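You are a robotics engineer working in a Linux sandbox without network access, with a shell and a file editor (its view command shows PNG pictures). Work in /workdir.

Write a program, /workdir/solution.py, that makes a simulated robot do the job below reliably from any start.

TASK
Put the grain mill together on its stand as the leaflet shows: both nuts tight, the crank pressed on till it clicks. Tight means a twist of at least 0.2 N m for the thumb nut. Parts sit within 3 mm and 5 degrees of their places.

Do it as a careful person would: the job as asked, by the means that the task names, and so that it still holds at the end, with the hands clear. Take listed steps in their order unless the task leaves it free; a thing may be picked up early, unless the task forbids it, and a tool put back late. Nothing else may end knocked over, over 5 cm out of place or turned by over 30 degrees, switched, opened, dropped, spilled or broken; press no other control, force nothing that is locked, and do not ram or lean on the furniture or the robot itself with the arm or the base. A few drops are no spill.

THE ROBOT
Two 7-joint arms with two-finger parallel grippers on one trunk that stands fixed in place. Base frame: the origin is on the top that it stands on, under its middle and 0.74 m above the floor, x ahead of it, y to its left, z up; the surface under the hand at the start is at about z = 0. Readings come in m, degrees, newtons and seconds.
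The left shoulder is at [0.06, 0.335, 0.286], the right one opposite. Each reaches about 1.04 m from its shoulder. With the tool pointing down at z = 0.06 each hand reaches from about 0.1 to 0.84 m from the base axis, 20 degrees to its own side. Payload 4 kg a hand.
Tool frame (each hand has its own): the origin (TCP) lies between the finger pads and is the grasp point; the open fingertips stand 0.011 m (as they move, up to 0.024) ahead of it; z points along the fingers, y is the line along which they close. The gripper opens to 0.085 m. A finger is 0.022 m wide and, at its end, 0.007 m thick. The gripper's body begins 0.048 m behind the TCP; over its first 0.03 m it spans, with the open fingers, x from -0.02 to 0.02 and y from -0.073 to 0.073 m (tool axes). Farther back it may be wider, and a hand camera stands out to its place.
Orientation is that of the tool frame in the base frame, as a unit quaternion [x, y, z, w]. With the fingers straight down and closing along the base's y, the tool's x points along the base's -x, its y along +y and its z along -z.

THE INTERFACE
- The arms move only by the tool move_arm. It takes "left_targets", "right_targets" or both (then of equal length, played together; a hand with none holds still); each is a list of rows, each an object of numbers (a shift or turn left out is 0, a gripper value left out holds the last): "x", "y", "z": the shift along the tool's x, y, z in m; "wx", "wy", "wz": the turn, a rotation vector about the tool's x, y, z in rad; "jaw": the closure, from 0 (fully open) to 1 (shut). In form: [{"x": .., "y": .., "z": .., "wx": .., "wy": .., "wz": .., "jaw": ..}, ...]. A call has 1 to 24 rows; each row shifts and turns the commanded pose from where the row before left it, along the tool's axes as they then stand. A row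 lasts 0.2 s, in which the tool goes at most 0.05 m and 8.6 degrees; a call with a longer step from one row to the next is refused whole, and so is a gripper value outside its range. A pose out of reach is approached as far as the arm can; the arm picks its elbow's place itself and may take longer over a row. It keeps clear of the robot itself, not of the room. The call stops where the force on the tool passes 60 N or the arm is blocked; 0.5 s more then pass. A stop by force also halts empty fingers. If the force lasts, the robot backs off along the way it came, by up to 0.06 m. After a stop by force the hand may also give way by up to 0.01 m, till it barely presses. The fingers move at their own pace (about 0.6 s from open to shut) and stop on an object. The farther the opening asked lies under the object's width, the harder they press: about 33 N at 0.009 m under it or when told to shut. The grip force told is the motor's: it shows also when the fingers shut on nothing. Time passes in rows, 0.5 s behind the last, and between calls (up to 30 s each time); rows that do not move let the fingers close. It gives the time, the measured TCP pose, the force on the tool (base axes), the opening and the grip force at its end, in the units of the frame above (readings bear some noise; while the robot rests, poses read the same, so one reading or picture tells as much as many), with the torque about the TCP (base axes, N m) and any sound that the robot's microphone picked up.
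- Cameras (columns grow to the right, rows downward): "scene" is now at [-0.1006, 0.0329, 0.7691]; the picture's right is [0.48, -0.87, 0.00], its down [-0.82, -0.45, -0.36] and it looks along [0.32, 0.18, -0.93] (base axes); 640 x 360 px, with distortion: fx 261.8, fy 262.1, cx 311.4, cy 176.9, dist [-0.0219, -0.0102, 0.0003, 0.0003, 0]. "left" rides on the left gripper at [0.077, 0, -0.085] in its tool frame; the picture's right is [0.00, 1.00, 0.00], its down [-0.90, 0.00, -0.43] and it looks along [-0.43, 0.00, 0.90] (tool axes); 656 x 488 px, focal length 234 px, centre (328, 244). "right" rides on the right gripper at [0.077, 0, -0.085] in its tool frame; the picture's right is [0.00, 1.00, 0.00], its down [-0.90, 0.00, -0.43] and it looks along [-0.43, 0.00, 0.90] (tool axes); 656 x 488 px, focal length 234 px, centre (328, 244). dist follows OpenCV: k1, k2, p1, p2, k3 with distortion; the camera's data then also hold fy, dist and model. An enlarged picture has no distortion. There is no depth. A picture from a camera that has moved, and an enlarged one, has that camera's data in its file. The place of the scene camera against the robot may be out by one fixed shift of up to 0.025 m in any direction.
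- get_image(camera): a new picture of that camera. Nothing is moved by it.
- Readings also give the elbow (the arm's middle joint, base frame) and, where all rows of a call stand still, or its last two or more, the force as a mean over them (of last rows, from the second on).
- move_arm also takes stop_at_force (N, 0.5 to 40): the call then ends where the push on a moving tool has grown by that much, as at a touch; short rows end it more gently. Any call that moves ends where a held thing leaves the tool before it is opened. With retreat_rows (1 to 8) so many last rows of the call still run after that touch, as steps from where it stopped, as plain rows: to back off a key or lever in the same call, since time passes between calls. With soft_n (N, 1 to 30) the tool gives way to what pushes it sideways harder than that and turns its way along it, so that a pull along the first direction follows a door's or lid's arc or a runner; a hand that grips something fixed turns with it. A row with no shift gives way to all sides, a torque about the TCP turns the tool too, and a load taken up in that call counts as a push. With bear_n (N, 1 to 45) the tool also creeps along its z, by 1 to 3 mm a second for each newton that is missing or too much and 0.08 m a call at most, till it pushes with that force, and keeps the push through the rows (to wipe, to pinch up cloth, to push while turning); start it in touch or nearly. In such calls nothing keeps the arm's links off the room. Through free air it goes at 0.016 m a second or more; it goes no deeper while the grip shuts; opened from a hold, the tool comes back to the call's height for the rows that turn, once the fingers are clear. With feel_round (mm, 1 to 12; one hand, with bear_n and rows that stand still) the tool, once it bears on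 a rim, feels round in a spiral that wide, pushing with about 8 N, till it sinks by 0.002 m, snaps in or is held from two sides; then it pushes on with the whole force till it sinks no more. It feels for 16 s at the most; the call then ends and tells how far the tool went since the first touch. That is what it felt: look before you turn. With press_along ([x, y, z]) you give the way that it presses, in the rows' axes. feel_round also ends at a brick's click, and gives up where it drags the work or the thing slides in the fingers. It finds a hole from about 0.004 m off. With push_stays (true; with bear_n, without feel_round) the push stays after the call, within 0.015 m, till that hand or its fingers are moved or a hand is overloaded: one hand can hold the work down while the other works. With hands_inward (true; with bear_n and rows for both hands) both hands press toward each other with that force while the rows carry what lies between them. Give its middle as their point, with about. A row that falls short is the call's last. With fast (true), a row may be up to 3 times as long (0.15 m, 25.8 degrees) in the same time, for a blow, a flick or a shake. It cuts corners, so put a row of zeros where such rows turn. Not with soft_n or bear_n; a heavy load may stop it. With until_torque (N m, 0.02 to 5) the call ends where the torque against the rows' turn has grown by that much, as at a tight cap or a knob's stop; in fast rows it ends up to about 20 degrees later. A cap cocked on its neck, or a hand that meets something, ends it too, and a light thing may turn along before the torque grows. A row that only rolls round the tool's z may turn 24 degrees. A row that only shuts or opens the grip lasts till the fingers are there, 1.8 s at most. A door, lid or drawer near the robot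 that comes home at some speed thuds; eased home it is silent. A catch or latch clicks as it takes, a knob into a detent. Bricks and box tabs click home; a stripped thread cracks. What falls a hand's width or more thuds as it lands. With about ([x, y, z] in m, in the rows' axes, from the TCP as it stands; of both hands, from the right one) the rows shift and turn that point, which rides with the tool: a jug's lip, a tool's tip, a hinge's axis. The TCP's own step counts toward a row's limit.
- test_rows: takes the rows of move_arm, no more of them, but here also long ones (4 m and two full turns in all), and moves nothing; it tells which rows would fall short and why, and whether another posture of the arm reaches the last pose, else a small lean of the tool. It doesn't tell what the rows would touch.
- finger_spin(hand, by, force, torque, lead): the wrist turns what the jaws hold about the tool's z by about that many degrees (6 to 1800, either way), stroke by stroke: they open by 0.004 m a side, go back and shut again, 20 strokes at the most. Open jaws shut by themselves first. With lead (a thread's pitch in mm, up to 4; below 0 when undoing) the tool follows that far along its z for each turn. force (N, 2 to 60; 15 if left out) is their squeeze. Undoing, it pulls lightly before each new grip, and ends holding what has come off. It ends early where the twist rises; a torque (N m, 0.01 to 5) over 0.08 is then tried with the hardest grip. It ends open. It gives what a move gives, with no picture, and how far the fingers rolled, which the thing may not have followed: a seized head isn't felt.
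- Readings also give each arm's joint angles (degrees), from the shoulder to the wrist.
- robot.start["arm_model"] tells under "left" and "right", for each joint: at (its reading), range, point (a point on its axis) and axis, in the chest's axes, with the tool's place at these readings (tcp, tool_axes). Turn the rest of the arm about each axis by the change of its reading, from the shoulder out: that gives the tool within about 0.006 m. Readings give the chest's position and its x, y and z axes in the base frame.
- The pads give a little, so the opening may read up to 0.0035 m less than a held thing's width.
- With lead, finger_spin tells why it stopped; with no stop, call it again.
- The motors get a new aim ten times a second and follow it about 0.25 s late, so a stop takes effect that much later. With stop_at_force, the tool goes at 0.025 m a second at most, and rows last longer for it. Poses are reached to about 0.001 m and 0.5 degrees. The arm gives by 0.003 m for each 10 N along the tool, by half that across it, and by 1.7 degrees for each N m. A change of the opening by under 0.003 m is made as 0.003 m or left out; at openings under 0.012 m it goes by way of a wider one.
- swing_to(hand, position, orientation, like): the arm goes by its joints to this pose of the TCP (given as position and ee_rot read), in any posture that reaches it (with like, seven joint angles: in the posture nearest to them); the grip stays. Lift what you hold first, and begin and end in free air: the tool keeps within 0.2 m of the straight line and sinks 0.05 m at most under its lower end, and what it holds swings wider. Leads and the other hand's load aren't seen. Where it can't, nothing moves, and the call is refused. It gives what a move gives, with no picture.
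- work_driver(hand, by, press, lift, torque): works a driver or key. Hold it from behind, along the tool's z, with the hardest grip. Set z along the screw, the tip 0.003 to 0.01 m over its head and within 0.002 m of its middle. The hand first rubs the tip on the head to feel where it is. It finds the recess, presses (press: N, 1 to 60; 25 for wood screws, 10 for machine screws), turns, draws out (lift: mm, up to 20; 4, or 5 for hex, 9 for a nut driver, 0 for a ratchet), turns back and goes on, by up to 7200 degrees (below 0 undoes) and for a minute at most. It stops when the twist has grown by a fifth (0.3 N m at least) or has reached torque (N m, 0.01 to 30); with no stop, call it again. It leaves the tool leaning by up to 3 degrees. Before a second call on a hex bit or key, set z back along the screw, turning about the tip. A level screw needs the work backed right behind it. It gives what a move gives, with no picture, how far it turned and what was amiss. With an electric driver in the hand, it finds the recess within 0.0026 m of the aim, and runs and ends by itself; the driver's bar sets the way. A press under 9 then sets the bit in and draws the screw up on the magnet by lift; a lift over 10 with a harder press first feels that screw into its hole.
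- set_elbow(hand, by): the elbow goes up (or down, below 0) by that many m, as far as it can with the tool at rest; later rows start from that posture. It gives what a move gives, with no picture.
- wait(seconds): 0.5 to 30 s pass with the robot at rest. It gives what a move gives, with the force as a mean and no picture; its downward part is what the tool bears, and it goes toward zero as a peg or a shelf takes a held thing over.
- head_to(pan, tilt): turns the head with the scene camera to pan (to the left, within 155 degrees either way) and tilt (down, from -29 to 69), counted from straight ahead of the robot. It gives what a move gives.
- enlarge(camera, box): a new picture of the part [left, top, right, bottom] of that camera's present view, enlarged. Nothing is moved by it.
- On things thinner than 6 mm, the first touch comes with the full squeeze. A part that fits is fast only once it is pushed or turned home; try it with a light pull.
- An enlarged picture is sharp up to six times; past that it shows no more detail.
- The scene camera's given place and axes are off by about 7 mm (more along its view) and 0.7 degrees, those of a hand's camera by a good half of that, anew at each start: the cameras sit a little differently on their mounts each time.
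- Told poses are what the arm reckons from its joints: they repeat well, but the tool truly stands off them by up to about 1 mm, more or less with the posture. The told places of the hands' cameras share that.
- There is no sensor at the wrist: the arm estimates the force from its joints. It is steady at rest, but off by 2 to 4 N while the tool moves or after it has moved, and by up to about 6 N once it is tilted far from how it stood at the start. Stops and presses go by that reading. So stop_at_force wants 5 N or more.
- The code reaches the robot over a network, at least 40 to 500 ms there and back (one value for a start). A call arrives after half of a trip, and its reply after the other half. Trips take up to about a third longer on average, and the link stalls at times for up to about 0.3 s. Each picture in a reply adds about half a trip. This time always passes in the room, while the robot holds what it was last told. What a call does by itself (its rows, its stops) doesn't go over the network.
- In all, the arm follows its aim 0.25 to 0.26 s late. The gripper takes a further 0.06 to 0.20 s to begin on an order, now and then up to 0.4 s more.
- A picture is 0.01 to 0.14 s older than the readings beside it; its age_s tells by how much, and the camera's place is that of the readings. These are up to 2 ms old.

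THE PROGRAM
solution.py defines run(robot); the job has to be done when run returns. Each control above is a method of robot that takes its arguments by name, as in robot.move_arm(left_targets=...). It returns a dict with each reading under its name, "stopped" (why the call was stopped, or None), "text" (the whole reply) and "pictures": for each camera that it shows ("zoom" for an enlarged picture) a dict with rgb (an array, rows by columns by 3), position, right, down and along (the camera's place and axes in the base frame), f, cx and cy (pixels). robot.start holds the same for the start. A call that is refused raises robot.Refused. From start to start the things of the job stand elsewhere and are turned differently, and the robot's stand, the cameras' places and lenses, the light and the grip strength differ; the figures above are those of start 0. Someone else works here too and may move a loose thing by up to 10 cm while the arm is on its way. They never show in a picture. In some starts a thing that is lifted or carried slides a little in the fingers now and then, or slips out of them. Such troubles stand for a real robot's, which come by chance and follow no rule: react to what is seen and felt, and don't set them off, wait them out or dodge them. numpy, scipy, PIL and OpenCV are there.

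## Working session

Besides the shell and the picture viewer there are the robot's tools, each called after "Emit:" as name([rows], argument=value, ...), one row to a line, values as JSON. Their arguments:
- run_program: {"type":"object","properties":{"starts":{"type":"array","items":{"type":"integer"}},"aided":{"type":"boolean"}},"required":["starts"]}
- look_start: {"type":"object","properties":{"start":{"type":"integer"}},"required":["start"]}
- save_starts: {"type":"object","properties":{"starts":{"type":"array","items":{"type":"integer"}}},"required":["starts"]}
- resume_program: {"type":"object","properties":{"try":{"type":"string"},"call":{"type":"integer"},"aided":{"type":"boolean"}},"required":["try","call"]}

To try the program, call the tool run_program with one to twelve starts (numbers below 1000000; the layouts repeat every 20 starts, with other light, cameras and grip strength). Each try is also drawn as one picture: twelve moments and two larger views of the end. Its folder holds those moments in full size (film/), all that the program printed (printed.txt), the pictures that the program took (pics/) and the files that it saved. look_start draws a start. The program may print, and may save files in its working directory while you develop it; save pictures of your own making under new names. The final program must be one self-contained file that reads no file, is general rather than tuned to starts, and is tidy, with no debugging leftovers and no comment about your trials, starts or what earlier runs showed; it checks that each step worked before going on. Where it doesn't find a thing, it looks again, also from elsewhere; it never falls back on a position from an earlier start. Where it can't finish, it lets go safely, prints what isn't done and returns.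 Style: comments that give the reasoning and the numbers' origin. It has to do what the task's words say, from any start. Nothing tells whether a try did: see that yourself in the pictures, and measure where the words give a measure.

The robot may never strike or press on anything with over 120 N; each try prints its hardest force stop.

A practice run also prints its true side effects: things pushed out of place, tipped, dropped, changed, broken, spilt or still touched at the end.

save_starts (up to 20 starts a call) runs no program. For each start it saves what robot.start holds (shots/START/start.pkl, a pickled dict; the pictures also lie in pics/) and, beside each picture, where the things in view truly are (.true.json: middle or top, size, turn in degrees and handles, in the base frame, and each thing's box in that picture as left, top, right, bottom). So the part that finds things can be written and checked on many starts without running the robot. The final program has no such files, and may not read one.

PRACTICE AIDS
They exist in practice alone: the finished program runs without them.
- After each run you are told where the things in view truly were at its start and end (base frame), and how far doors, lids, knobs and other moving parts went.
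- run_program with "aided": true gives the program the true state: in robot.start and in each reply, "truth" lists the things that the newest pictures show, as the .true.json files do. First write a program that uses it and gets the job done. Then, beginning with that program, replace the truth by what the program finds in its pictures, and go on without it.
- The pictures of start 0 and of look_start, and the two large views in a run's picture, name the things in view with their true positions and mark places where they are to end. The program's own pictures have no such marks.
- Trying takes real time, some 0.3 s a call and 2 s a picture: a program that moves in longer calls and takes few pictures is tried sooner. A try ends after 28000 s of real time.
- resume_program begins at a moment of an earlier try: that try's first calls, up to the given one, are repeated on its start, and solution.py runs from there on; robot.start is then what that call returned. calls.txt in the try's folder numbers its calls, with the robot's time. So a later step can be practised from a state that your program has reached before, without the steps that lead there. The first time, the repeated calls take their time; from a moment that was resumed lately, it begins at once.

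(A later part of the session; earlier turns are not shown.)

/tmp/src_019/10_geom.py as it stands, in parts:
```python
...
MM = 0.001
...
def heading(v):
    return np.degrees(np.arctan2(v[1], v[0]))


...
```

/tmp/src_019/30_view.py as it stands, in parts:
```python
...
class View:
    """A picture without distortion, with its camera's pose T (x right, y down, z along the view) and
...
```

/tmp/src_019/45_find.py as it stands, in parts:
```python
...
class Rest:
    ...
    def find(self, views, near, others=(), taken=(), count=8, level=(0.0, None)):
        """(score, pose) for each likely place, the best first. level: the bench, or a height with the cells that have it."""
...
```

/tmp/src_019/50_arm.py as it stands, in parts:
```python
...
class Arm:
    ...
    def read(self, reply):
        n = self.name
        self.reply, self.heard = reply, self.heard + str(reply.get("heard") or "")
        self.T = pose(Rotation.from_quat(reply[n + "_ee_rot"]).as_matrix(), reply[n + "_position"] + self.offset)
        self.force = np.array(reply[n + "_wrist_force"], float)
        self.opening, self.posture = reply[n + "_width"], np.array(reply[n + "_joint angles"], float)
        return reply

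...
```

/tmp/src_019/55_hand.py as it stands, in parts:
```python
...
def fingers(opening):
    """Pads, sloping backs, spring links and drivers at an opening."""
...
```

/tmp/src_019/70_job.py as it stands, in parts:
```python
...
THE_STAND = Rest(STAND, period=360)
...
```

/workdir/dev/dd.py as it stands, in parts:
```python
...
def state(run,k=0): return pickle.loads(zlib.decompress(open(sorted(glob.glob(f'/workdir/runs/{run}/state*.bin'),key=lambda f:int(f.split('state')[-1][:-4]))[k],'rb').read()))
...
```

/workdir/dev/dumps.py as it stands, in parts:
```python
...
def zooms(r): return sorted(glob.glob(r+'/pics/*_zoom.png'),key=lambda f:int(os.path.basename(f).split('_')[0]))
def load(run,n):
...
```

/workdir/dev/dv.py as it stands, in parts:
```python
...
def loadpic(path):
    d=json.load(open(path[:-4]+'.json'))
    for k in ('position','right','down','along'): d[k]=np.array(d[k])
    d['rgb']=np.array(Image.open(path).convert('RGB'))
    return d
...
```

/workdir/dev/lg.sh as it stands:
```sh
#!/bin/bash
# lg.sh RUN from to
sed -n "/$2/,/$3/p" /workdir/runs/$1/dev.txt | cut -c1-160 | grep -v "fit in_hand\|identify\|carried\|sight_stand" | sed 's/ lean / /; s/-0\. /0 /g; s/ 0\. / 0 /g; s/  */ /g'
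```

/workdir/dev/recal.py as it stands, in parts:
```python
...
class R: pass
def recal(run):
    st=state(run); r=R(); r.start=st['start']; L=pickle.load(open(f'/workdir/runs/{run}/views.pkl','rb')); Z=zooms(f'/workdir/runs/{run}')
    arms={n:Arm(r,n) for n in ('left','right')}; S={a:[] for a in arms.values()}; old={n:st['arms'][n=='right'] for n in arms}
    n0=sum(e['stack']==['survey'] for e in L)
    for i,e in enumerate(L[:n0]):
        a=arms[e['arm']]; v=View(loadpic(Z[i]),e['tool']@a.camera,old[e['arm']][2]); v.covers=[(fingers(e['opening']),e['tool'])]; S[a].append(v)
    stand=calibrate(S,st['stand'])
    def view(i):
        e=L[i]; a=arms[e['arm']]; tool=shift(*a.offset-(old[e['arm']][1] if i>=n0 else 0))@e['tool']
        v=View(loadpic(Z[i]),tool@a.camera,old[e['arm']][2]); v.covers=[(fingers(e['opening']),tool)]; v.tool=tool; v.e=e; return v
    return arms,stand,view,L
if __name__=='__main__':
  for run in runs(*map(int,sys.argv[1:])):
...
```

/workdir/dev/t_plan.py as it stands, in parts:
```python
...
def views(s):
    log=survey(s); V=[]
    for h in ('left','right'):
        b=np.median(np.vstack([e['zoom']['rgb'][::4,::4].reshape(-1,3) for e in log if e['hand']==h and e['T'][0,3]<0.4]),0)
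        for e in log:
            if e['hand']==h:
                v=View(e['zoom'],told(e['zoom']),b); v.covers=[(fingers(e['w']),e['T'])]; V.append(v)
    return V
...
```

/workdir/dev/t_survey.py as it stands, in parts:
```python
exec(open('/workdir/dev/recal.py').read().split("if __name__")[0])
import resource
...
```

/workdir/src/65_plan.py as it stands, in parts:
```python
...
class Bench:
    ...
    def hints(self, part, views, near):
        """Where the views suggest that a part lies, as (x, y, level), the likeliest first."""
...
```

Emit:
run_program(starts=[4,6,7,9,11,12,13,14,15,19], aided=true)

```text
start 4: the program ran to its end; ended at 1909 s after 821 calls; force stops 0; side effects: none; picture: runs/019_start4/film.png
truly, at the start (base frame, m): flour bin middle [0.236, 0.209, 0.023], turned 7.0 degrees; bush middle [0.271, -0.301, 0.009], turned 134.0 degrees; spindle middle [0.408, -0.201, 0.081], turned -105.0 degrees; spacer middle [0.49, -0.203, 0.005], turned -7.0 degrees; cone burr middle [0.361, -0.096, 0.013], turned 124.0 degrees; burr housing middle [0.222, 0.05, 0.019], turned -94.0 degrees; ring burr middle [0.246, -0.119, 0.012], turned -65.0 degrees; hopper middle [0.356, 0.26, 0.023], turned -1.0 degrees; bridge middle [0.455, 0.21, 0.005], turned 89.0 degrees; bush middle [0.129, -0.227, 0.009], turned -59.0 degrees; setting ring middle [0.171, -0.077, 0.005], turned -152.0 degrees; thumb nut middle [0.074, 0.221, 0.007], turned -98.0 degrees; thumb nut middle [0.355, 0.16, 0.007], turned 163.0 degrees; crank middle [0.476, -0.002, 0.012], turned 99.0 degrees; grain mill leaflet middle [0.634, 0.05, 0.133], turned -90.0 degrees; spindle holder middle [0.408, -0.201, 0.015], turned -105.0 degrees
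truly, at the end (base frame, m): flour bin middle [0.37, 0.051, 0.033], turned -90.0 degrees; bush middle [0.38, 0.05, 0.075], turned -168.0 degrees; spindle middle [0.38, 0.05, 0.135], turned -80.0 degrees; spacer middle [0.38, 0.049, 0.094], turned 21.0 degrees; cone burr middle [0.38, 0.05, 0.111], turned 110.0 degrees; burr housing middle [0.38, 0.051, 0.093], turned -76.0 degrees; ring burr middle [0.38, 0.05, 0.112], turned 5.0 degrees; hopper middle [0.381, 0.049, 0.135], turned 126.0 degrees; bridge middle [0.381, 0.049, 0.163], turned 90.0 degrees; bush middle [0.38, 0.05, 0.169], turned -112.0 degrees; setting ring middle [0.381, 0.05, 0.183], turned -121.0 degrees; thumb nut middle [0.38, -0.002, 0.175], turned 69.0 degrees; thumb nut middle [0.38, 0.102, 0.175], turned -151.0 degrees; crank middle [0.476, -0.002, 0.012], turned 99.0 degrees; long bolt middle [0.265, 0.495, 0.083], turned -90.0 degrees; long bolt middle [0.31, 0.495, 0.083], turned -90.0 degrees
Trying anew: the burr housing slipped out.
Trying anew: the burr housing has shifted in the fingers.
Trying anew: the hopper has shifted in the fingers.
Trying anew: the jaws closed to 0 mm on the right thumb nut.
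Trying anew: the jaws closed to 0 mm on the right thumb nut.
Trying anew: no hand has room to take the crank.
Trying anew: no hand has room to take the crank.
Trying anew: no hand has room to take the crank.
Trying anew: no hand has room to take the crank.
Giving up: no hand has room to take the crank.
Not done: crank.

start 6: the program ran to its end; ended at 1984 s after 792 calls; force stops 0; side effects: none; picture: runs/019_start6/film.png
truly, at the start (base frame, m): flour bin middle [0.144, 0.007, 0.023], turned 46.0 degrees; bush middle [0.38, -0.163, 0.009], turned 17.0 degrees; spindle middle [0.408, -0.236, 0.081], turned -86.0 degrees; spacer middle [0.579, -0.22, 0.005], turned 125.0 degrees; cone burr middle [0.458, -0.004, 0.013], turned 151.0 degrees; burr housing middle [0.121, 0.182, 0.019], turned 176.0 degrees; ring burr middle [0.458, -0.1, 0.012], turned -52.0 degrees; hopper middle [0.254, 0.336, 0.023], turned 63.0 degrees; bridge middle [0.431, 0.273, 0.005], turned -61.0 degrees; bush middle [0.183, -0.287, 0.009], turned 57.0 degrees; setting ring middle [0.288, -0.086, 0.005], turned 70.0 degrees; thumb nut middle [0.328, 0.203, 0.007], turned 43.0 degrees; thumb nut middle [0.484, -0.245, 0.007], turned -36.0 degrees; crank middle [0.388, -0.307, 0.012], turned 178.0 degrees; grain mill leaflet middle [0.634, 0.05, 0.133], turned -90.0 degrees; sweeper middle [0.445, -0.412, 0.008], turned -90.0 degrees
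truly, at the end (base frame, m): flour bin middle [0.37, 0.05, 0.033], turned -90.0 degrees; bush middle [0.38, 0.05, 0.075], turned 6.0 degrees; spindle middle [0.381, 0.049, 0.135], turned -51.0 degrees; spacer middle [0.38, 0.05, 0.094], turned 134.0 degrees; cone burr middle [0.381, 0.049, 0.111], turned 21.0 degrees; burr housing middle [0.38, 0.05, 0.093], turned 25.0 degrees; ring burr middle [0.38, 0.05, 0.112], turned -54.0 degrees; hopper middle [0.38, 0.05, 0.135], turned 71.0 degrees; bridge middle [0.38, 0.049, 0.163], turned -90.0 degrees; setting ring middle [0.381, 0.049, 0.183], turned 91.0 degrees; thumb nut middle [0.38, 0.102, 0.175], turned 35.0 degrees; thumb nut middle [0.38, -0.002, 0.175], turned -86.0 degrees; crank middle [0.381, 0.012, 0.207], turned -90.0 degrees; long bolt middle [0.265, 0.495, 0.083], turned -90.0 degrees; long bolt middle [0.31, 0.495, 0.083], turned -90.0 degrees; docker handle middle [0.422, 0.495, 0.078], turned -90.0 degrees
Trying anew: the right arm doesn't get there.
Trying anew: the jaws closed to 0 mm on the upper bush.
Trying anew: the jaws closed to 0 mm on the upper bush.
The mill is together.

start 7: the program ran to its end; ended at 1058 s after 341 calls; force stops 0; side effects: none; picture: runs/019_start7/film.png
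truly, at the start (base frame, m): flour bin middle [0.213, 0.205, 0.023], turned 28.0 degrees; bush middle [0.18, 0.115, 0.009], turned -132.0 degrees; spindle middle [0.385, -0.001, 0.081], turned -96.0 degrees; spacer middle [0.225, 0.057, 0.005], turned -97.0 degrees; cone burr middle [0.308, 0.026, 0.013], turned 65.0 degrees; burr housing middle [0.389, 0.35, 0.019], turned -112.0 degrees; ring burr middle [0.445, -0.165, 0.012], turned -167.0 degrees; hopper middle [0.195, 0.355, 0.023], turned -125.0 degrees; bridge middle [0.453, 0.259, 0.005], turned 18.0 degrees; bush middle [0.466, -0.083, 0.009], turned -77.0 degrees; setting ring middle [0.365, -0.08, 0.005], turned -53.0 degrees; thumb nut middle [0.133, 0.45, 0.007], turned -18.0 degrees; thumb nut middle [0.116, 0.043, 0.007], turned 62.0 degrees; crank middle [0.241, -0.191, 0.012], turned -3.0 degrees; spindle holder middle [0.385, -0.001, 0.015], turned -96.0 degrees; sieve frame middle [0.33, -0.285, 0.02], turned -90.0 degrees
truly, at the end (base frame, m): flour bin middle [0.222, -0.062, 0.023], turned -150.0 degrees; bush middle [0.18, 0.115, 0.009], turned -132.0 degrees; spindle middle [0.385, -0.001, 0.081], turned -96.0 degrees; spacer middle [0.225, 0.057, 0.005], turned -97.0 degrees; cone burr middle [0.308, 0.026, 0.013], turned 65.0 degrees; burr housing middle [0.389, 0.35, 0.019], turned -112.0 degrees; ring burr middle [0.445, -0.165, 0.012], turned -167.0 degrees; hopper middle [0.195, 0.355, 0.023], turned -125.0 degrees; bridge middle [0.453, 0.259, 0.005], turned 18.0 degrees; bush middle [0.466, -0.083, 0.009], turned -77.0 degrees; setting ring middle [0.365, -0.08, 0.005], turned -53.0 degrees; thumb nut middle [0.133, 0.45, 0.007], turned -18.0 degrees; thumb nut middle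 [0.116, 0.043, 0.007], turned 62.0 degrees; crank middle [0.241, -0.191, 0.012], turned -3.0 degrees; long bolt middle [0.265, 0.595, 0.083], turned -90.0 degrees; long bolt middle [0.31, 0.595, 0.083], turned -90.0 degrees
Trying anew: the bin caught in its slot.
Trying anew: the bin caught in its slot.
Trying anew: the bin caught in its slot.
Trying anew: the bin caught in its slot.
Giving up: the bin caught in its slot.
Not done: flour bin, lower bush, spindle, spacer, cone burr, burr housing, ring burr, hopper, bridge, left thumb nut, right thumb nut, upper bush, setting ring, crank.

start 9: the program ran to its end; ended at 2349 s after 856 calls; force stops 0; side effects: none; picture: runs/019_start9/film.png
truly, at the start (base frame, m): flour bin middle [0.165, 0.173, 0.023], turned -121.0 degrees; bush middle [0.471, -0.068, 0.009], turned -126.0 degrees; spindle middle [0.28, -0.206, 0.081], turned -98.0 degrees; spacer middle [0.353, -0.281, 0.005], turned -154.0 degrees; cone burr middle [0.259, -0.039, 0.013], turned 67.0 degrees; burr housing middle [0.263, 0.3, 0.019], turned -139.0 degrees; ring burr middle [0.172, -0.028, 0.012], turned 23.0 degrees; hopper middle [0.43, 0.249, 0.023], turned -65.0 degrees; bridge middle [0.163, 0.31, 0.005], turned -76.0 degrees; bush middle [0.19, -0.118, 0.009], turned -172.0 degrees; setting ring middle [0.357, -0.141, 0.005], turned 4.0 degrees; thumb nut middle [0.377, -0.087, 0.007], turned -91.0 degrees; thumb nut middle [0.266, 0.159, 0.007], turned -156.0 degrees; crank middle [0.377, -0.215, 0.012], turned 20.0 degrees; spindle holder middle [0.28, -0.206, 0.015], turned -98.0 degrees; grain mill leaflet middle [0.609, 0.052, 0.133], turned -89.0 degrees
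truly, at the end (base frame, m): flour bin middle [0.37, 0.051, 0.033], turned -90.0 degrees; bush middle [0.38, 0.05, 0.075], turned -102.0 degrees; spindle middle [0.38, 0.05, 0.135], turned -65.0 degrees; spacer middle [0.38, 0.051, 0.094], turned -127.0 degrees; cone burr middle [0.379, 0.051, 0.111], turned 142.0 degrees; burr housing middle [0.38, 0.05, 0.093], turned -180.0 degrees; ring burr middle [0.38, 0.05, 0.112], turned 102.0 degrees; hopper middle [0.38, 0.05, 0.135], turned -84.0 degrees; bridge middle [0.38, 0.051, 0.163], turned -90.0 degrees; bush middle [0.38, 0.051, 0.169], turned -150.0 degrees; setting ring middle [0.38, 0.051, 0.183], turned 31.0 degrees; thumb nut middle [0.38, -0.002, 0.175], turned 156.0 degrees; thumb nut middle [0.38, 0.102, 0.175], turned -98.0 degrees; crank middle [0.38, 0.014, 0.207], turned -90.0 degrees; long bolt middle [0.265, 0.495, 0.083], turned -90.0 degrees; long bolt middle [0.31, 0.495, 0.083], turned -90.0 degrees
Trying anew: the flour bin isn't where it was seen.
Trying anew: the cone burr slipped out.
Trying anew: the cone burr isn't where it was seen.
Trying anew: the cone burr isn't where it was seen.
The mill is together.

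start 11: the program ran to its end; ended at 1970 s after 785 calls; force stops 0; side effects: none; picture: runs/019_start11/film.png
truly, at the start (base frame, m): flour bin middle [0.194, 0.21, 0.023], turned -51.0 degrees; bush middle [0.49, 0.119, 0.009], turned 119.0 degrees; spindle middle [0.346, -0.084, 0.081], turned -53.0 degrees; spacer middle [0.103, 0.124, 0.005], turned 173.0 degrees; cone burr middle [0.208, 0.021, 0.013], turned 98.0 degrees; burr housing middle [0.224, 0.35, 0.019], turned 88.0 degrees; ring burr middle [0.523, -0.2, 0.012], turned -163.0 degrees; hopper middle [0.347, 0.383, 0.023], turned -120.0 degrees; bridge middle [0.452, 0.253, 0.005], turned -171.0 degrees; bush middle [0.268, -0.023, 0.009], turned 59.0 degrees; setting ring middle [0.198, -0.05, 0.005], turned 96.0 degrees; thumb nut middle [0.194, 0.075, 0.007], turned -16.0 degrees; thumb nut middle [0.126, -0.103, 0.007], turned 74.0 degrees; crank middle [0.348, -0.254, 0.012], turned -3.0 degrees; grain mill leaflet middle [0.641, 0.137, 0.133], turned -91.0 degrees; spindle holder middle [0.346, -0.084, 0.015], turned -53.0 degrees
truly, at the end (base frame, m): flour bin middle [0.37, 0.102, 0.033], turned -90.0 degrees; bush middle [0.381, 0.099, 0.169], turned 109.0 degrees; spindle middle [0.381, 0.099, 0.135], turned -30.0 degrees; cone burr middle [0.38, 0.1, 0.111], turned 141.0 degrees; burr housing middle [0.38, 0.101, 0.093], turned 17.0 degrees; ring burr middle [0.381, 0.1, 0.112], turned -102.0 degrees; hopper middle [0.382, 0.1, 0.135], turned -121.0 degrees; bridge middle [0.381, 0.1, 0.163], turned 90.0 degrees; bush middle [0.381, 0.099, 0.075], turned 90.0 degrees; setting ring middle [0.381, 0.099, 0.183], turned 126.0 degrees; thumb nut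 middle [0.38, 0.152, 0.175], turned 4.0 degrees; thumb nut middle [0.38, 0.048, 0.175], turned 25.0 degrees; crank middle [0.381, 0.063, 0.207], turned -90.0 degrees; long bolt middle [0.265, 0.545, 0.083], turned -90.0 degrees; long bolt middle [0.31, 0.545, 0.083], turned -90.0 degrees; docker handle middle [0.422, 0.545, 0.078], turned -90.0 degrees
Trying anew: the right arm doesn't get there.
Trying anew: the left thumb nut isn't where it was seen.
Trying anew: the setting ring slipped out.
The mill is together.

start 12: the program ran to its end; ended at 2249 s after 859 calls; force stops 0; side effects: none; picture: runs/019_start12/film.png
truly, at the start (base frame, m): flour bin middle [0.121, 0.044, 0.023], turned 132.0 degrees; bush middle [0.153, -0.247, 0.009], turned 154.0 degrees; spindle middle [0.342, -0.291, 0.081], turned -90.0 degrees; spacer middle [0.203, -0.24, 0.005], turned -127.0 degrees; cone burr middle [0.263, -0.229, 0.013], turned 115.0 degrees; burr housing middle [0.134, 0.215, 0.019], turned 104.0 degrees; ring burr middle [0.469, -0.336, 0.012], turned -6.0 degrees; hopper middle [0.292, 0.162, 0.023], turned 0.0 degrees; bridge middle [0.445, 0.154, 0.005], turned -99.0 degrees; bush middle [0.257, -0.407, 0.009], turned -2.0 degrees; setting ring middle [0.121, -0.119, 0.005], turned 106.0 degrees; thumb nut middle [0.353, 0.068, 0.007], turned 111.0 degrees; thumb nut middle [0.329, -0.206, 0.007], turned 112.0 degrees; crank middle [0.417, -0.16, 0.012], turned 40.0 degrees; grain mill leaflet middle [0.59, -0.02, 0.133], turned -89.0 degrees; spindle holder middle [0.342, -0.291, 0.015], turned -90.0 degrees
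truly, at the end (base frame, m): flour bin middle [0.32, -0.05, 0.033], turned -90.0 degrees; bush middle [0.331, -0.05, 0.169], turned 112.0 degrees; spindle middle [0.33, -0.05, 0.135], turned -50.0 degrees; cone burr middle [0.33, -0.05, 0.111], turned 139.0 degrees; burr housing middle [0.331, -0.05, 0.093], turned 25.0 degrees; ring burr middle [0.331, -0.05, 0.112], turned 13.0 degrees; hopper middle [0.33, -0.049, 0.135], turned -42.0 degrees; bridge middle [0.33, -0.05, 0.163], turned -91.0 degrees; setting ring middle [0.331, -0.05, 0.183], turned 150.0 degrees; thumb nut middle [0.33, 0.002, 0.175], turned 129.0 degrees; thumb nut middle [0.33, -0.102, 0.175], turned 11.0 degrees; crank middle [0.331, -0.087, 0.207], turned -90.0 degrees; sieve frame middle [0.215, -0.605, 0.02], turned -90.0 degrees; long bolt middle [0.26, 0.395, 0.083], turned -90.0 degrees; long bolt middle [0.215, 0.395, 0.083], turned -90.0 degrees; docker handle middle [0.372, 0.395, 0.078], turned -90.0 degrees
Trying anew: the flour bin slipped out.
Trying anew: the flour bin has moved.
Trying anew: the bin caught in its slot.
Trying anew: the ring burr isn't where it was seen.
Trying anew: the setting ring slipped out.
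The mill is together.

start 13: the program ran to its end; ended at 1903 s after 712 calls; force stops 0; side effects: none; picture: runs/019_start13/film.png
truly, at the start (base frame, m): flour bin middle [0.17, 0.102, 0.023], turned 132.0 degrees; bush middle [0.431, -0.051, 0.009], turned 109.0 degrees; spindle middle [0.38, -0.121, 0.081], turned -76.0 degrees; spacer middle [0.481, 0.075, 0.005], turned 170.0 degrees; cone burr middle [0.515, -0.232, 0.013], turned -130.0 degrees; burr housing middle [0.193, 0.282, 0.019], turned 62.0 degrees; ring burr middle [0.238, -0.071, 0.012], turned -53.0 degrees; hopper middle [0.469, 0.345, 0.023], turned -170.0 degrees; bridge middle [0.457, 0.195, 0.005], turned -71.0 degrees; bush middle [0.162, -0.057, 0.009], turned 139.0 degrees; setting ring middle [0.235, -0.187, 0.005], turned 87.0 degrees; thumb nut middle [0.283, 0.272, 0.007], turned -15.0 degrees; thumb nut middle [0.198, 0.007, 0.007], turned -15.0 degrees; crank middle [0.335, 0.274, 0.012], turned 92.0 degrees; spindle holder middle [0.38, -0.121, 0.015], turned -76.0 degrees; grain mill leaflet middle [0.626, 0.033, 0.133], turned -86.0 degrees
truly, at the end (base frame, m): flour bin middle [0.37, 0.05, 0.033], turned -90.0 degrees; bush middle [0.38, 0.049, 0.075], turned 128.0 degrees; spindle middle [0.381, 0.049, 0.135], turned -60.0 degrees; spacer middle [0.381, 0.049, 0.094], turned 120.0 degrees; cone burr middle [0.381, 0.049, 0.111], turned -70.0 degrees; burr housing middle [0.38, 0.05, 0.093], turned 2.0 degrees; ring burr middle [0.38, 0.05, 0.112], turned 8.0 degrees; hopper middle [0.38, 0.049, 0.135], turned 151.0 degrees; bridge middle [0.381, 0.05, 0.163], turned -90.0 degrees; bush middle [0.381, 0.049, 0.169], turned 178.0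 degrees; setting ring middle [0.381, 0.049, 0.183], turned 118.0 degrees; thumb nut middle [0.38, 0.102, 0.175], turned 8.0 degrees; thumb nut middle [0.38, -0.002, 0.175], turned -144.0 degrees; crank middle [0.381, 0.012, 0.207], turned -90.0 degrees; long bolt middle [0.265, 0.495, 0.083], turned -90.0 degrees; long bolt middle [0.31, 0.495, 0.083], turned -90.0 degrees
Trying anew: the flour bin isn't where it was seen.
The mill is together.

start 14: the program ran to its end; ended at 1635 s after 707 calls; force stops 0; side effects: none; picture: runs/019_start14/film.png
truly, at the start (base frame, m): flour bin middle [0.273, 0.314, 0.023], turned 75.0 degrees; bush middle [0.135, 0.234, 0.009], turned 34.0 degrees; spindle middle [0.351, -0.078, 0.081], turned -96.0 degrees; spacer middle [0.452, 0.178, 0.005], turned 180.0 degrees; cone burr middle [0.102, 0.02, 0.013], turned 140.0 degrees; burr housing middle [0.265, 0.437, 0.019], turned -149.0 degrees; ring burr middle [0.525, -0.142, 0.012], turned 159.0 degrees; hopper middle [0.385, 0.482, 0.023], turned 173.0 degrees; bridge middle [0.464, 0.293, 0.005], turned 52.0 degrees; bush middle [0.461, -0.083, 0.009], turned -14.0 degrees; setting ring middle [0.344, -0.198, 0.005], turned -157.0 degrees; thumb nut middle [0.217, 0.18, 0.007], turned 150.0 degrees; thumb nut middle [0.214, -0.135, 0.007], turned -85.0 degrees; crank middle [0.2, -0.006, 0.012], turned -41.0 degrees; spindle holder middle [0.351, -0.078, 0.015], turned -96.0 degrees; grain mill leaflet middle [0.641, 0.194, 0.133], turned -90.0 degrees
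truly, at the end (base frame, m): flour bin middle [0.37, 0.151, 0.033], turned -90.0 degrees; bush middle [0.381, 0.15, 0.169], turned 34.0 degrees; spindle middle [0.381, 0.15, 0.135], turned -70.0 degrees; spacer middle [0.38, 0.15, 0.094], turned 168.0 degrees; cone burr middle [0.38, 0.15, 0.111], turned -60.0 degrees; burr housing middle [0.381, 0.15, 0.093], turned 151.0 degrees; ring burr middle [0.381, 0.15, 0.112], turned -148.0 degrees; hopper middle [0.381, 0.149, 0.135], turned 124.0 degrees; bridge middle [0.38, 0.15, 0.163], turned 90.0 degrees; bush middle [0.38, 0.15, 0.075], turned 20.0 degrees; setting ring middle [0.381, 0.15, 0.183], turned -105.0 degrees; thumb nut middle [0.38, 0.202, 0.175], turned -126.0 degrees; thumb nut middle [0.38, 0.098, 0.175], turned -168.0 degrees; crank middle [0.381, 0.113, 0.207], turned -90.0 degrees; long bolt middle [0.265, 0.595, 0.083], turned -90.0 degrees; long bolt middle [0.31, 0.595, 0.083], turned -90.0 degrees
The mill is together.

start 15: the program ran to its end; ended at 1656 s after 708 calls; force stops 0; side effects: none; picture: runs/019_start15/film.png
truly, at the start (base frame, m): flour bin middle [0.298, 0.219, 0.023], turned -76.0 degrees; bush middle [0.23, -0.126, 0.009], turned 144.0 degrees; spindle middle [0.472, -0.172, 0.081], turned -88.0 degrees; spacer middle [0.403, -0.074, 0.005], turned -114.0 degrees; cone burr middle [0.139, -0.166, 0.013], turned 1.0 degrees; burr housing middle [0.31, 0.321, 0.019], turned -19.0 degrees; ring burr middle [0.373, -0.219, 0.012], turned -23.0 degrees; hopper middle [0.443, 0.24, 0.023], turned 20.0 degrees; bridge middle [0.13, 0.21, 0.005], turned -68.0 degrees; bush middle [0.456, -0.026, 0.009], turned 85.0 degrees; setting ring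 middle [0.284, -0.133, 0.005], turned 122.0 degrees; thumb nut middle [0.468, 0.033, 0.007], turned -131.0 degrees; thumb nut middle [0.302, -0.063, 0.007], turned 67.0 degrees; crank middle [0.167, 0.02, 0.012], turned -123.0 degrees; spindle holder middle [0.472, -0.172, 0.015], turned -88.0 degrees; grain mill leaflet middle [0.618, -0.014, 0.133], turned -90.0 degrees
truly, at the end (base frame, m): flour bin middle [0.37, 0.051, 0.033], turned -90.0 degrees; bush middle [0.38, 0.05, 0.075], turned 174.0 degrees; spindle middle [0.38, 0.049, 0.135], turned -49.0 degrees; spacer middle [0.38, 0.049, 0.094], turned -114.0 degrees; cone burr middle [0.38, 0.05, 0.111], turned 92.0 degrees; burr housing middle [0.381, 0.051, 0.093], turned -49.0 degrees; ring burr middle [0.381, 0.051, 0.112], turned 77.0 degrees; hopper middle [0.381, 0.05, 0.135], turned 2.0 degrees; bridge middle [0.38, 0.05, 0.163], turned -91.0 degrees; bush middle [0.38, 0.05, 0.169], turned 68.0 degrees; setting ring middle [0.381, 0.049, 0.183], turned 144.0 degrees; thumb nut middle [0.38, -0.002, 0.175], turned 125.0 degrees; thumb nut middle [0.38, 0.102, 0.175], turned -170.0 degrees; crank middle [0.38, 0.012, 0.207], turned -90.0 degrees; long bolt middle [0.265, 0.495, 0.083], turned -90.0 degrees; long bolt middle [0.31, 0.495, 0.083], turned -90.0 degrees
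The mill is together.

start 19: the program ran to its end; ended at 2184 s after 551 calls; force stops 0; side effects: none; picture: runs/019_start19/film.png
truly, at the start (base frame, m): flour bin middle [0.084, -0.219, 0.023], turned -73.0 degrees; bush middle [0.456, -0.2, 0.009], turned 42.0 degrees; spindle middle [0.385, -0.518, 0.081], turned -58.0 degrees; spacer middle [0.334, -0.639, 0.005], turned 152.0 degrees; cone burr middle [0.236, -0.647, 0.013], turned -39.0 degrees; burr housing middle [0.178, -0.376, 0.019], turned -148.0 degrees; ring burr middle [0.266, -0.507, 0.012], turned 101.0 degrees; hopper middle [0.482, 0.007, 0.023], turned 72.0 degrees; bridge middle [0.338, -0.098, 0.005], turned -29.0 degrees; bush middle [0.263, -0.229, 0.009], turned -104.0 degrees; setting ring middle [0.198, -0.545, 0.005], turned -43.0 degrees; thumb nut middle [0.362, -0.207, 0.007], turned -12.0 degrees; thumb nut middle [0.303, -0.566, 0.007], turned -82.0 degrees; crank middle [0.567, -0.575, 0.012], turned 145.0 degrees; docker handle middle [0.422, 0.095, 0.078], turned -90.0 degrees; spindle holder middle [0.385, -0.518, 0.015], turned -58.0 degrees
truly, at the end (base frame, m): flour bin middle [0.084, -0.219, 0.023], turned -73.0 degrees; bush middle [0.456, -0.2, 0.009], turned 42.0 degrees; spindle middle [0.385, -0.518, 0.081], turned -58.0 degrees; spacer middle [0.334, -0.639, 0.005], turned 152.0 degrees; cone burr middle [0.236, -0.647, 0.013], turned -39.0 degrees; burr housing middle [0.178, -0.376, 0.019], turned -148.0 degrees; ring burr middle [0.266, -0.507, 0.012], turned 101.0 degrees; hopper middle [0.482, 0.007, 0.023], turned 72.0 degrees; bridge middle [0.338, -0.098, 0.005], turned -29.0 degrees; bush middle [0.263, -0.229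, 0.009], turned -104.0 degrees; setting ring middle [0.198, -0.545, 0.005], turned -43.0 degrees; thumb nut middle [0.362, -0.207, 0.007], turned -12.0 degrees; thumb nut middle [0.303, -0.566, 0.007], turned -82.0 degrees; crank middle [0.567, -0.575, 0.012], turned 145.0 degrees; spindle holder middle [0.385, -0.518, 0.015], turned -58.0 degrees; sieve frame middle [0.33, -0.785, 0.02], turned -90.0 degrees
Trying anew: the flour bin isn't in sight.
Trying anew: the flour bin isn't in sight.
Trying anew: the flour bin isn't in sight.
Trying anew: the flour bin isn't in sight.
Giving up: the flour bin isn't in sight.
Not done: flour bin, lower bush, spindle, spacer, cone burr, burr housing, ring burr, hopper, bridge, left thumb nut, right thumb nut, upper bush, setting ring, crank.
```

```bash
cd /workdir; grep -h "RECHECK" runs/019*/dev.txt | sed 's/.*RECHECK//' | tr '\n' ' '; echo; for s in 4 6 9 11 12 13 14 15; do echo -n "$s: "; grep -h " spun\| tamped" runs/019_start$s/dev.txt | sed 's/^\[[^]]*\]//; s/ thumb nut//; s/ spun//; s/np.float64//g' | tr -d '\n'; echo; done; dev/lg.sh 019_start7 "stand" "zzz" | head -60
```

```text
 (11.0, 0.35)  (191.0, 0.35)  (37.0, 0.35)  (201.0, 0.35)  (223.0, 0.35)  (11.0, 0.35)  (21.0, 0.35)  (68.0, 0.35)  (31.0, 0.35)  (21.0, 0.35)  (43.0, 0.35)  (1.0, 0.35)  (269.0, 0.35)  (22.0, 0.35)  (22.0, 0.35)  (22.0, 0.35) 
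4:   tamped lower bush 0.2  left (1800.0, 0.0)  right (2248.0, 0.35)  left (142.0, 0.3)  right (2.0, 0.35)  tamped upper bush 0.1  left (43.0, 0.35)  right (1.0, 0.35)
6:   tamped lower bush 0.6  left (1800.0, 0.0)  right (2213.0, 0.35)  left (220.0, 0.26)  right (114.0, 0.35)  left (264.0, 0.35)  right (21.0, 0.35)  tamped upper bush 0.2  left (269.0, 0.35)  right (22.0, 0.35)  tamped crank 1.1
9:   tamped lower bush -0.2  left (1800.0, 0.0)  right (2254.0, 0.35)  left (260.0, 0.35)  right (21.0, 0.35)  tamped upper bush -0.2  left (22.0, 0.35)  right (22.0, 0.35)  tamped crank 0.9
11:   tamped lower bush 0.2  left (1800.0, 0.0)  right (2239.0, 0.35)  left (220.0, 0.3)  right (1.0, 0.35)  tamped upper bush 0.5  left (11.0, 0.35)  right (191.0, 0.35)  tamped crank 1.0
12:   tamped lower bush -0.2  left (1710.0, 0.0)  right (2218.0, 0.35)  left (320.0, 0.35)  right (49.0, 0.35)  tamped upper bush -0.2  left (37.0, 0.35)  right (201.0, 0.35)  tamped crank 0.5
13:   tamped lower bush -0.8  left (1800.0, 0.0)  right (2264.0, 0.35)  left (541.0, 0.35)  right (11.0, 0.35)  tamped upper bush -0.6  left (223.0, 0.35)  right (11.0, 0.35)  tamped crank 0.3
14:   tamped lower bush -0.5  left (1790.0, 0.0)  right (2264.0, 0.35)  left (244.0, 0.35)  right (22.0, 0.35)  tamped upper bush -0.6  left (21.0, 0.35)  right (68.0, 0.35)  tamped crank 0.5
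15:   tamped lower bush -0.1  left (1800.0, 0.0)  right (2258.0, 0.35)  left (173.0, 0.29)  right (21.0, 0.35)  tamped upper bush -0.2  left (31.0, 0.35)  right (21.0, 0.35)  tamped crank 0.8
[ 64 261] stand [380.1 150.6 0 ] 5.71 [(array([ 75.2, 4.8, -85.7]), array([-0.3, -0.7, 0.2])), (array([ 80.4, -3.4, -83.5]), array([0.3, 0.7, 0.2]))]
[ 64 261] == flour bin MB 305
[ 64 261] route right tilt 15 pick 0.7 place 1.5 
[ 70 310] judge [-1.2 1.1 0 ] [ 0 0 -0.2] 0.51 v001 err [ 0.9 -0.1 -0.2] 0.0/0
[ 73 315] judge [ 0.3 -0.7 0 ] [0. 0 0.2] 0.44 v002 err [ 1.3 -0.7 -0.1] 0.0/0
[ 80 325] fit note_grasp [0 -0.1 0 ] [0 0 0.5] 0.43 v003 err [ 1.1 -0.3 -0.2] 0.1/0
[ 81 328] taken, opening 60.0
[ 85 334] gauge True base 0.46 err [ 0.4 -0.4 0.4] 0.3/0
[ 88 342] pressed (6,) {} [273.5 140.6 57.9] F [ 1.6 -1.4 5.2]
[ 92 348] fit note_grasp [ 0.4 -0.1 0 ] [ 0 0 -0.3] 0.46 v006 err [ 0.6 -0.1 -0.1] 0.0/0
[ 96 354] stop: row 4 (right hand): TOUCH by as muc | F [-1.2 -0.2 0.7] z 60.5 {}
[ 97 355] MISHAP in slide_in the bin caught in its slot
[ 97 355] put back
[101 360] gauge True base 0.59 err [ 0.7 0.2 -0.5] 0.4/0
[102 366] stop: row 19 (right hand): TOUCH by as mu | F [0.6 0.3 1. ] z 48.2 {}
[103 368] pressed (6,) {} [215.9 -55. 48. ] F [1.1 1.8 4. ]
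[105 372] search flour bin [220. -62. 22.9]
[124 467] examined flour bin [218.3 -60.9 0 ] 90 0.42 (array([218.1, -60.4, -1.4]), ' err [-0.9 1.6 -0.9] 1.0/0') views to 31
[124 467] found flour bin [218.1 -60.4 0 ] err [-0.9 1.6 -0.1] 0.0/0
[124 467] route right tilt 15 pick 1.1 place 1.5 
[129 490] judge [0 -1.3 0 ] [0. 0 0.2] 0.44 v009 err [-1. 0.3 -0.1] 0.0/0
[132 495] judge [ 1. 0 0.] [ 0 0 -0.5] 0.41 v010 err [ 0 0.4 -0.1] 0.0/0
[138 504] fit note_grasp [ 0.1 -0.4 0 ] [0. 0 0.1] 0.45 v011 err [ 0.1 -0.4 -0.2] 0.1/0
[139 506] taken, opening 60.0
[143 511] gauge True base 0.49 err [ 0.1 -0.6 -0.3] 0.1/0
[146 519] pressed (6,) {} [273.3 141.3 57.1] F [-0.6 0.5 5.1]
[150 524] fit note_grasp [0.1 0.1 0 ] [ 0 0 0.3] 0.48 v014 err [ 0.5 0 -0.2] 0.0/0
[154 531] stop: row 4 (right hand): TOUCH by as muc | F [ 0.3 0.4 -2.1] z 58.4 {}
[155 532] MISHAP in slide_in the bin caught in its slot
[155 532] put back
[159 540] gauge True base 0.51 err [-0.7 0 0.4] 0.1/0
[160 545] stop: row 19 (right hand): TOUCH by as mu | F [ 0.1 -0.5 1.5] z 47.5 {}
[161 548] pressed (6,) {} [228.3 -62.6 47.5] F [-0.3 1.6 7. ]
[163 552] search flour bin [220. -62. 22.8]
[182 640] examined flour bin [222.6 -61.8 0 ] 90 0.45 (array([222.6, -61.6, 1.2]), ' err [1.6 0.4 1.5] 1.0/0') views to 42
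[182 640] found flour bin [222.6 -61.6 0 ] err [ 1.6 0.4 -0.1] 0.0/0
[182 640] route right tilt 15 pick 1.1 place 1.5 
[187 649] judge [-2. 0.4 0 ] [ 0 0 -0.1] 0.39 v017 err [-0.4 0.8 -0.1] 0.0/0
[190 654] judge [ 0.9 -1.1 0 ] [ 0 0 -0.] 0.40 v018 err [ 0.5 -0.3 -0.1] 0.0/0
[197 664] fit note_grasp [0.2 0.1 0 ] [ 0 0 0.1] 0.45 v019 err [ 0.6 0.2 -0.2] 0.3/0
[198 667] taken, opening 60.0
[202 674] gauge True base 0.50 err [1.2 0.1 0.2] 0.6/1
[205 682] pressed (6,) {} [274.3 140.3 57.4] F [0.6 1.1 5.9]
[209 688] fit note_grasp [-0.1 0 0 ] [ 0 0 0.1] 0.47 v022 err [ 0.7 -0.3 -0.2] 0.0/0
[213 694] stop: row 3 (right hand): TOUCH by as muc | F [-2.5 0.7 -0.3] z 60.0 {}
[214 695] MISHAP in slide_in the bin caught in its slot
[214 695] put back
[218 703] gauge True base 0.54 err [ 0.2 0.5 -0.4] 0.4/1
[219 709] stop: row 19 (right hand): TOUCH by as mu | F [0.8 0.2 2.5] z 47.3 {}
[220 711] pressed (6,) {} [226.3 -61.6 47.5] F [2.5 2.1 5.8]
[222 714] search flour bin [220. -62. 22.8]
[241 798] examined flour bin [221.6 -61.4 0 ] 90 0.45 (array([221.5, -61.3, -0.7]), ' err [ 1.5 0.7 -0.2] 1.1/0') views to 53
[241 798] found flour bin [221.5 -61.3 0 ] err [ 1.5 0.7 -0.1] 0.0/0
[241 798] route right tilt 15 pick 1.1 place 1.5 
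[246 808] judge [-2.4 0.7 0 ] [ 0 0 -0.2] 0.37 v025 err [-0.8 1.4 -0.1] 0.0/0
[249 813] judge [ 1. -1.2 0 ] [0. 0 0.2] 0.40 v026 err [ 0.1 0.1 -0.1] 0.0/0
[255 822] fit note_grasp [ 0.1 0.1 0 ] [ 0 0 -0.] 0.43 v027 err [ 0.2 0.1 -0.1] 0.2/0
[256 824] taken, opening 60.0
[260 832] gauge True base 0.44 err [ 0.8 -0.1 0.3] 0.2/0
[263 840] pressed (6,) {} [275.2 139.9 57.3] F [0. 0.7 5.8]
```

```bash
cd /workdir; grep -h "^\[.*\] stand" runs/01[89]*/dev.txt | cut -c1-50 | tr '\n' ';'; echo; python3 - <<'EOF'
import pickle,re,numpy as np
for s in (6,11,12,13):
    L=pickle.load(open(f'/workdir/runs/019_start{s}/views.pkl','rb')); out=[]; prev=None
    for e in L:
        if 'spin' in e['stack']:
            n=[t for t in e['truth'] if t['name']=='thumb nut' and t['centre'][2]>0.1]
            n.sort(key=lambda t:-t['centre'][1])
            if prev is None: print(n[0])
            prev=1
            out.append(('A' if 'inspect' in e['stack'] else 'b')+' '+' '.join('%.4f/%d'%(t['centre'][2],t.get('turn',t.get('yaw',0))) for t in n))
    print(s,' | '.join(out))
EOF
```

```text
[ 66  237] stand [380.3 -49.9   0. ] 0.01 [(array(;[ 66  249] stand [380.2 150.3  -0. ] 0.06 [(array(;[ 66  234] stand [380.   50.2  -0. ] 0.03 [(array(;[ 66  236] stand [379.4  50.4  -0. ] 0.12 [(array(;[ 66  230] stand [380.5  49.6   0. ] -0.07 [(array;[ 66  264] stand [379.9 150.3  -0. ] 0.01 [(array(;[ 66  244] stand [380.8   0.9   0. ] -0.08 [(array;[ 66  260] stand [379.4  50.2  -0. ] 0.07 [(array(;[ 64  243] stand [380.5 100.2   0. ] -0.03 [(array;[ 64  239] stand [329.9 -50.2  -0. ] 0.01 [(array(;[ 64  253] stand [379.9  50.2   0. ] 0.02 [(array(;[ 64  234] stand [380.1 150.2   0. ] 0.03 [(array(;[ 64  241] stand [379.9  49.6   0. ] -0.06 [(array;[ 64  248] stand [ 379.7 -349.7    0. ] -0.06 [(ar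;[ 64  233] stand [380.1  50.1   0. ] 0.01 [(array(;[ 64  229] stand [380.5  49.6   0. ] -0.06 [(array;[ 64  261] stand [380.1 150.6  -0. ] 5.71 [(array(;[ 64  258] stand [379.5  50.1   0. ] 0.09 [(array(;
{'name': 'thumb nut', 'centre': [0.38, 0.102, 0.181], 'size': [0.026, 0.026, 0.014], 'yaw': 32.0, 'tilt': 0, 'foot_top_z': [0.174, 0.188]}
6 b 0.1810/32 | A 0.1760/34 | b 0.1760/34 0.1810/4 | A 0.1760/34 0.1750/-84 | b 0.1760/34 0.1750/-84 | A 0.1750/129 0.1750/-84 | b 0.1750/129 0.1750/-84 | A 0.1750/129 0.1750/-86 | b 0.1750/129 0.1750/-86 | A 0.1750/44 0.1750/-86 | b 0.1750/44 0.1750/-86 | A 0.1750/44 0.1750/-87 | b 0.1750/44 0.1750/-86 | A 0.1750/35 0.1750/-86 | b 0.1750/35 0.1750/-86 | A 0.1750/35 0.1750/-86
{'name': 'thumb nut', 'centre': [0.38, 0.152, 0.181], 'size': [0.026, 0.026, 0.014], 'yaw': -23.0, 'tilt': 0, 'foot_top_z': [0.174, 0.188]}
11 b 0.1810/-23 | A 0.1760/-20 | b 0.1760/-20 0.1810/116 | A 0.1760/-20 0.1750/26 | b 0.1760/-20 0.1750/26 | A 0.1750/18 0.1750/26 | b 0.1750/18 0.1750/26 | A 0.1750/18 0.1750/26 | b 0.1750/18 0.1750/26 | A 0.1750/4 0.1750/26 | b 0.1750/4 0.1750/26 | A 0.1750/4 0.1750/25
{'name': 'thumb nut', 'centre': [0.33, 0.002, 0.181], 'size': [0.026, 0.026, 0.014], 'yaw': 102.0, 'tilt': 0, 'foot_top_z': [0.174, 0.188]}
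12 b 0.1810/102 | A 0.1760/-165 | b 0.1760/-165 0.1810/108 | A 0.1760/-165 0.1750/12 | b 0.1760/-165 0.1750/12 | A 0.1750/158 0.1750/12 | b 0.1750/158 0.1750/12 | A 0.1750/158 0.1750/11 | b 0.1750/158 0.1750/11 | A 0.1750/129 0.1750/12 | b 0.1750/129 0.1750/12 | A 0.1750/129 0.1750/11
{'name': 'thumb nut', 'centre': [0.38, 0.102, 0.181], 'size': [0.026, 0.026, 0.014], 'yaw': -5.0, 'tilt': 0, 'foot_top_z': [0.174, 0.188]}
13 b 0.1810/-5 | A 0.1760/4 | b 0.1760/4 0.1810/-34 | A 0.1760/6 0.1750/-145 | b 0.1760/6 0.1750/-145 | A 0.1750/13 0.1750/-145 | b 0.1750/13 0.1750/-145 | A 0.1750/13 0.1750/-145 | b 0.1750/13 0.1750/-144 | A 0.1750/8 0.1750/-144 | b 0.1750/8 0.1750/-144 | A 0.1750/8 0.1750/-144
```

```bash
cd /workdir; cat dev/dd.py dev/dv.py | head -70; cat > /tmp/t1.py <<'EOF'
exec(open('/workdir/dev/recal.py').read().split("if __name__")[0])
for run in sys.argv[1:]:
    st=state(run); r=R(); r.start=st['start']; L=pickle.load(open(f'/workdir/runs/{run}/views.pkl','rb')); Z=zooms(f'/workdir/runs/{run}')
    arms={n:Arm(r,n) for n in ('left','right')}; old={n:st['arms'][n=='right'] for n in arms}
    V=[]
    for i,e in enumerate(L[:14]):
        if i in (0,7): continue
        a=arms[e['arm']]; v=View(loadpic(Z[i]),e['tool']@a.camera,old[e['arm']][2]); v.covers=[(fingers(e['opening']),e['tool'])]; V.append(v)
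    print(run,'hints',[((T[:2,3]/MM).round(),round(heading(T[:,0]))) for T in THE_STAND.hints(V,np.array([0.35,0]),(),3,(0.0,None))])
    print([(round(s,2),(T[:2,3]/MM).round(),round(heading(T[:,0]),1)) for s,T in THE_STAND.find(V,np.array([0.35,0]),count=3)])
EOF
export OMP_NUM_THREADS=1; python3 /tmp/t1.py 019_start7 018_start7 019_start4 019_start6 019_start9 019_start11 019_start12 019_start13 019_start14 019_start15 019_start19
```

```text
exec(open('/workdir/dev/dumps.py').read().split("if __name__")[0])
import zlib
def state(run,k=0): return pickle.loads(zlib.decompress(open(sorted(glob.glob(f'/workdir/runs/{run}/state*.bin'),key=lambda f:int(f.split('state')[-1][:-4]))[k],'rb').read()))
def dumps(runs,tags,names=None):
    for run in runs:
        V=pickle.load(open(f'/workdir/runs/{run}/views.pkl','rb')); st=state(run); last=None
        for f in sorted(glob.glob(f'/workdir/runs/{run}/v[0-9]*.pkl')):
            d=pickle.load(open(f,'rb'))
            if d['tag'] not in tags or names and d['shape'] not in names or d['call']==last: continue
            last=d['call']; d=load(f,None); d['arm']=V[d['call']]['arm']; d['stack']=V[d['call']]['stack']; d['offset']=st['arms'][d['arm']=='right'][1]
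            d['key']=run.split('start')[1]+d['arm'][0].upper(); d['id']=d['key']+f[-7:-4]; d['run']=run
            yield d
def runs(*n): return sorted(os.path.basename(r) for k in n for r in glob.glob(f'/workdir/runs/{k:03d}_start*'))
import glob, json, pickle, sys, os, time
ROOT='/workdir/'
def load_src(upto='99'):
    return ''.join(open(f).read() for f in sorted(glob.glob(ROOT+'src/*.py')) if os.path.basename(f)[:2]<=upto)
exec(compile(load_src(os.environ.get('UPTO','89')),'src','exec'))
np.set_printoptions(precision=4,suppress=True,linewidth=200)
from PIL import Image
def loadpic(path):
    d=json.load(open(path[:-4]+'.json'))
    for k in ('position','right','down','along'): d[k]=np.array(d[k])
    d['rgb']=np.array(Image.open(path).convert('RGB'))
    return d
def told(p): return pose(Rotation.from_matrix(np.column_stack([p['right'],p['down'],p['along']])).as_matrix(),p['position'])
def overlay(view, things, k=2, gamma=0.7, crop=None):
    im=cv2.resize((255*(view.rgb/255.)**gamma).astype(np.uint8),None,fx=k,fy=k,interpolation=cv2.INTER_CUBIC)
    pts=[]
    for shape,T in things:
        tr=Trace(view,shape,T,2,others=[t for t in things if t[0] is not shape or t[1] is not T],spacing=5)
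        o,w=tr.match()
        for p,oo,ww in zip(tr.at,o,w):
            col=(0,255,0) if abs(oo)<1 and ww>0.3 else (255,0,255)
            cv2.circle(im,tuple(np.round(((p+.5)*k-.5)*4).astype(int)),4,col,-1,cv2.LINE_AA,2)
        pts.append(tr.at)
    if crop:
        p=np.vstack(pts)*k
        if len(p):
            lo=np.maximum(p.min(0)-20,0).astype(int);hi=(p.max(0)+20).astype(int)
            im=im[lo[1]:hi[1],lo[0]:hi[0]]
    return im
def grid(ims,cols,out='/tmp/m.png',cell=None,rot=True,labels=None):
    if cell:
        ims=[cv2.resize(i,None,fx=min(cell[0]/i.shape[1],cell[1]/i.shape[0]),fy=min(cell[0]/i.shape[1],cell[1]/i.shape[0]),interpolation=cv2.INTER_AREA) for i in ims]
    h=max(i.shape[0] for i in ims);w=max(i.shape[1] for i in ims)
    W=np.zeros((h*((len(ims)+cols-1)//cols),w*cols,3),np.uint8)
    for n,i in enumerate(ims):
        i=np.ascontiguousarray(i[::-1,::-1] if rot else i)
        if labels: cv2.putText(i,str(labels[n]),(3,13),0,0.45,(255,255,0),1,cv2.LINE_AA)
        W[n//cols*h:n//cols*h+i.shape[0],n%cols*w:n%cols*w+i.shape[1]]=i
    cv2.imwrite(out,W[...,::-1])

def fit_dims(make, dims, views, Ts, free, cam_prior=(0.001,0.004), reaches=(8,5,3,2,2), groups=None, others=(), verbose=True, T0=None):
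    """free dims + per-view object pose correction (in the camera frame)."""
    dims=dict(dims); corr=[np.zeros(6) for _ in views]
    Ts=[T.copy() for T in Ts]; T0=T0 or [T.copy() for T in Ts]
    groups=list(range(len(views))) if groups is None else groups
    Ts=[Ts[groups.index(g)] for g in groups]
    for reach in reaches:
        sh=make(**dims); data=[]
        for v,T in zip(views,Ts):
            tr=Trace(v,sh,T,reach,others,spacing=5); o,w=tr.match()
            step=5/v.scale(apply(T,sh.middle)); eye=apply(inv(T),v.eye)
            base=sh.edges(eye,step)[0]; D=[]
            for k in free:
                for eps in (1e-5,-1e-5):
                    d2=dict(dims); d2[k]+=eps
                    p=make(**d2).edges(eye,step)[0]
                    if len(p)==len(base): break
019_start7 hints [(array([373., 132.]), 0), (array([296., 199.]), 90), (array([375., 198.]), 0)]
[(0.33, array([377., 147.]), np.float64(5.9)), (0.16, array([295., 196.]), np.float64(90.3)), (0.16, array([378., 187.]), np.float64(-0.4))]
018_start7 hints [(array([373., 132.]), 0), (array([296., 199.]), 90), (array([375., 198.]), 0)]
[(0.39, array([379., 145.]), np.float64(3.7)), (0.17, array([377., 188.]), np.float64(0.3)), (0.17, array([295., 197.]), np.float64(90.2))]
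019_start4 hints [(array([375.,  44.]), 0), (array([319.,  44.]), 0), (array([375., 100.]), 0)]
[(0.57, array([382.,  49.]), np.float64(0.2)), (0.16, array([378.,  89.]), np.float64(-0.0)), (0.12, array([328.,  48.]), np.float64(0.2))]
019_start6 hints [(array([377.,  42.]), 0), (array([321.,  44.]), 0), (array([377.,  98.]), 0)]
[(0.53, array([380.,  48.]), np.float64(-0.1)), (0.16, array([378.,  90.]), np.float64(0.1)), (0.12, array([330.,  50.]), np.float64(0.1))]
019_start9 hints [(array([371.,  50.]), 0), (array([315.,  48.]), 0), (array([427.,  50.]), 0)]
[(0.74, array([373.,  51.]), np.float64(-0.1)), (0.17, array([422.,  56.]), np.float64(-0.1)), (0.12, array([308.,  60.]), np.float64(3.7))]
019_start11 hints [(array([377.,  90.]), 0), (array([377., 146.]), 0), (array([321.,  90.]), 0)]
[(0.59, array([385., 103.]), np.float64(-0.2)), (0.2, array([385., 136.]), np.float64(-0.2)), (0.13, array([325., 102.]), np.float64(2.2))]
019_start12 hints [(array([329., -44.]), 0), (array([ 329., -100.]), 0), (array([273., -44.]), 0)]
[(0.69, array([332., -53.]), np.float64(-0.1)), (0.17, array([332., -92.]), np.float64(-0.1)), (0.12, array([269., -53.]), np.float64(0.2))]
019_start13 hints [(array([373.,  46.]), 0), (array([317.,  46.]), 0), (array([429.,  46.]), 0)]
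[(0.78, array([377.,  53.]), np.float64(-0.1)), (0.18, array([420.,  53.]), np.float64(-0.2)), (0.15, array([325.,  53.]), np.float64(0.0))]
019_start14 hints [(array([373., 132.]), 0), (array([375., 188.]), 0), (array([289., 193.]), 96)]
[(0.41, array([380., 144.]), np.float64(0.2)), (0.2, array([380., 186.]), np.float64(0.2)), (0.14, array([302., 195.]), np.float64(90.2))]
019_start15 hints [(array([379.,  44.]), 0), (array([323.,  44.]), 0), (array([435.,  44.]), 0)]
[(0.6, array([387.,  44.]), np.float64(-0.6)), (0.18, array([426.,  52.]), np.float64(0.3)), (0.15, array([331.,  52.]), np.float64(0.3))]
019_start19 hints [(array([ 373., -338.]), 0), (array([413., 330.]), 0), (array([357., 330.]), 0)]
[(0.41, array([ 377., -351.]), np.float64(-0.2)), (0.13, array([412., 315.]), np.float64(-8.3)), (0.1, array([346., 321.]), np.float64(1.2))]
```

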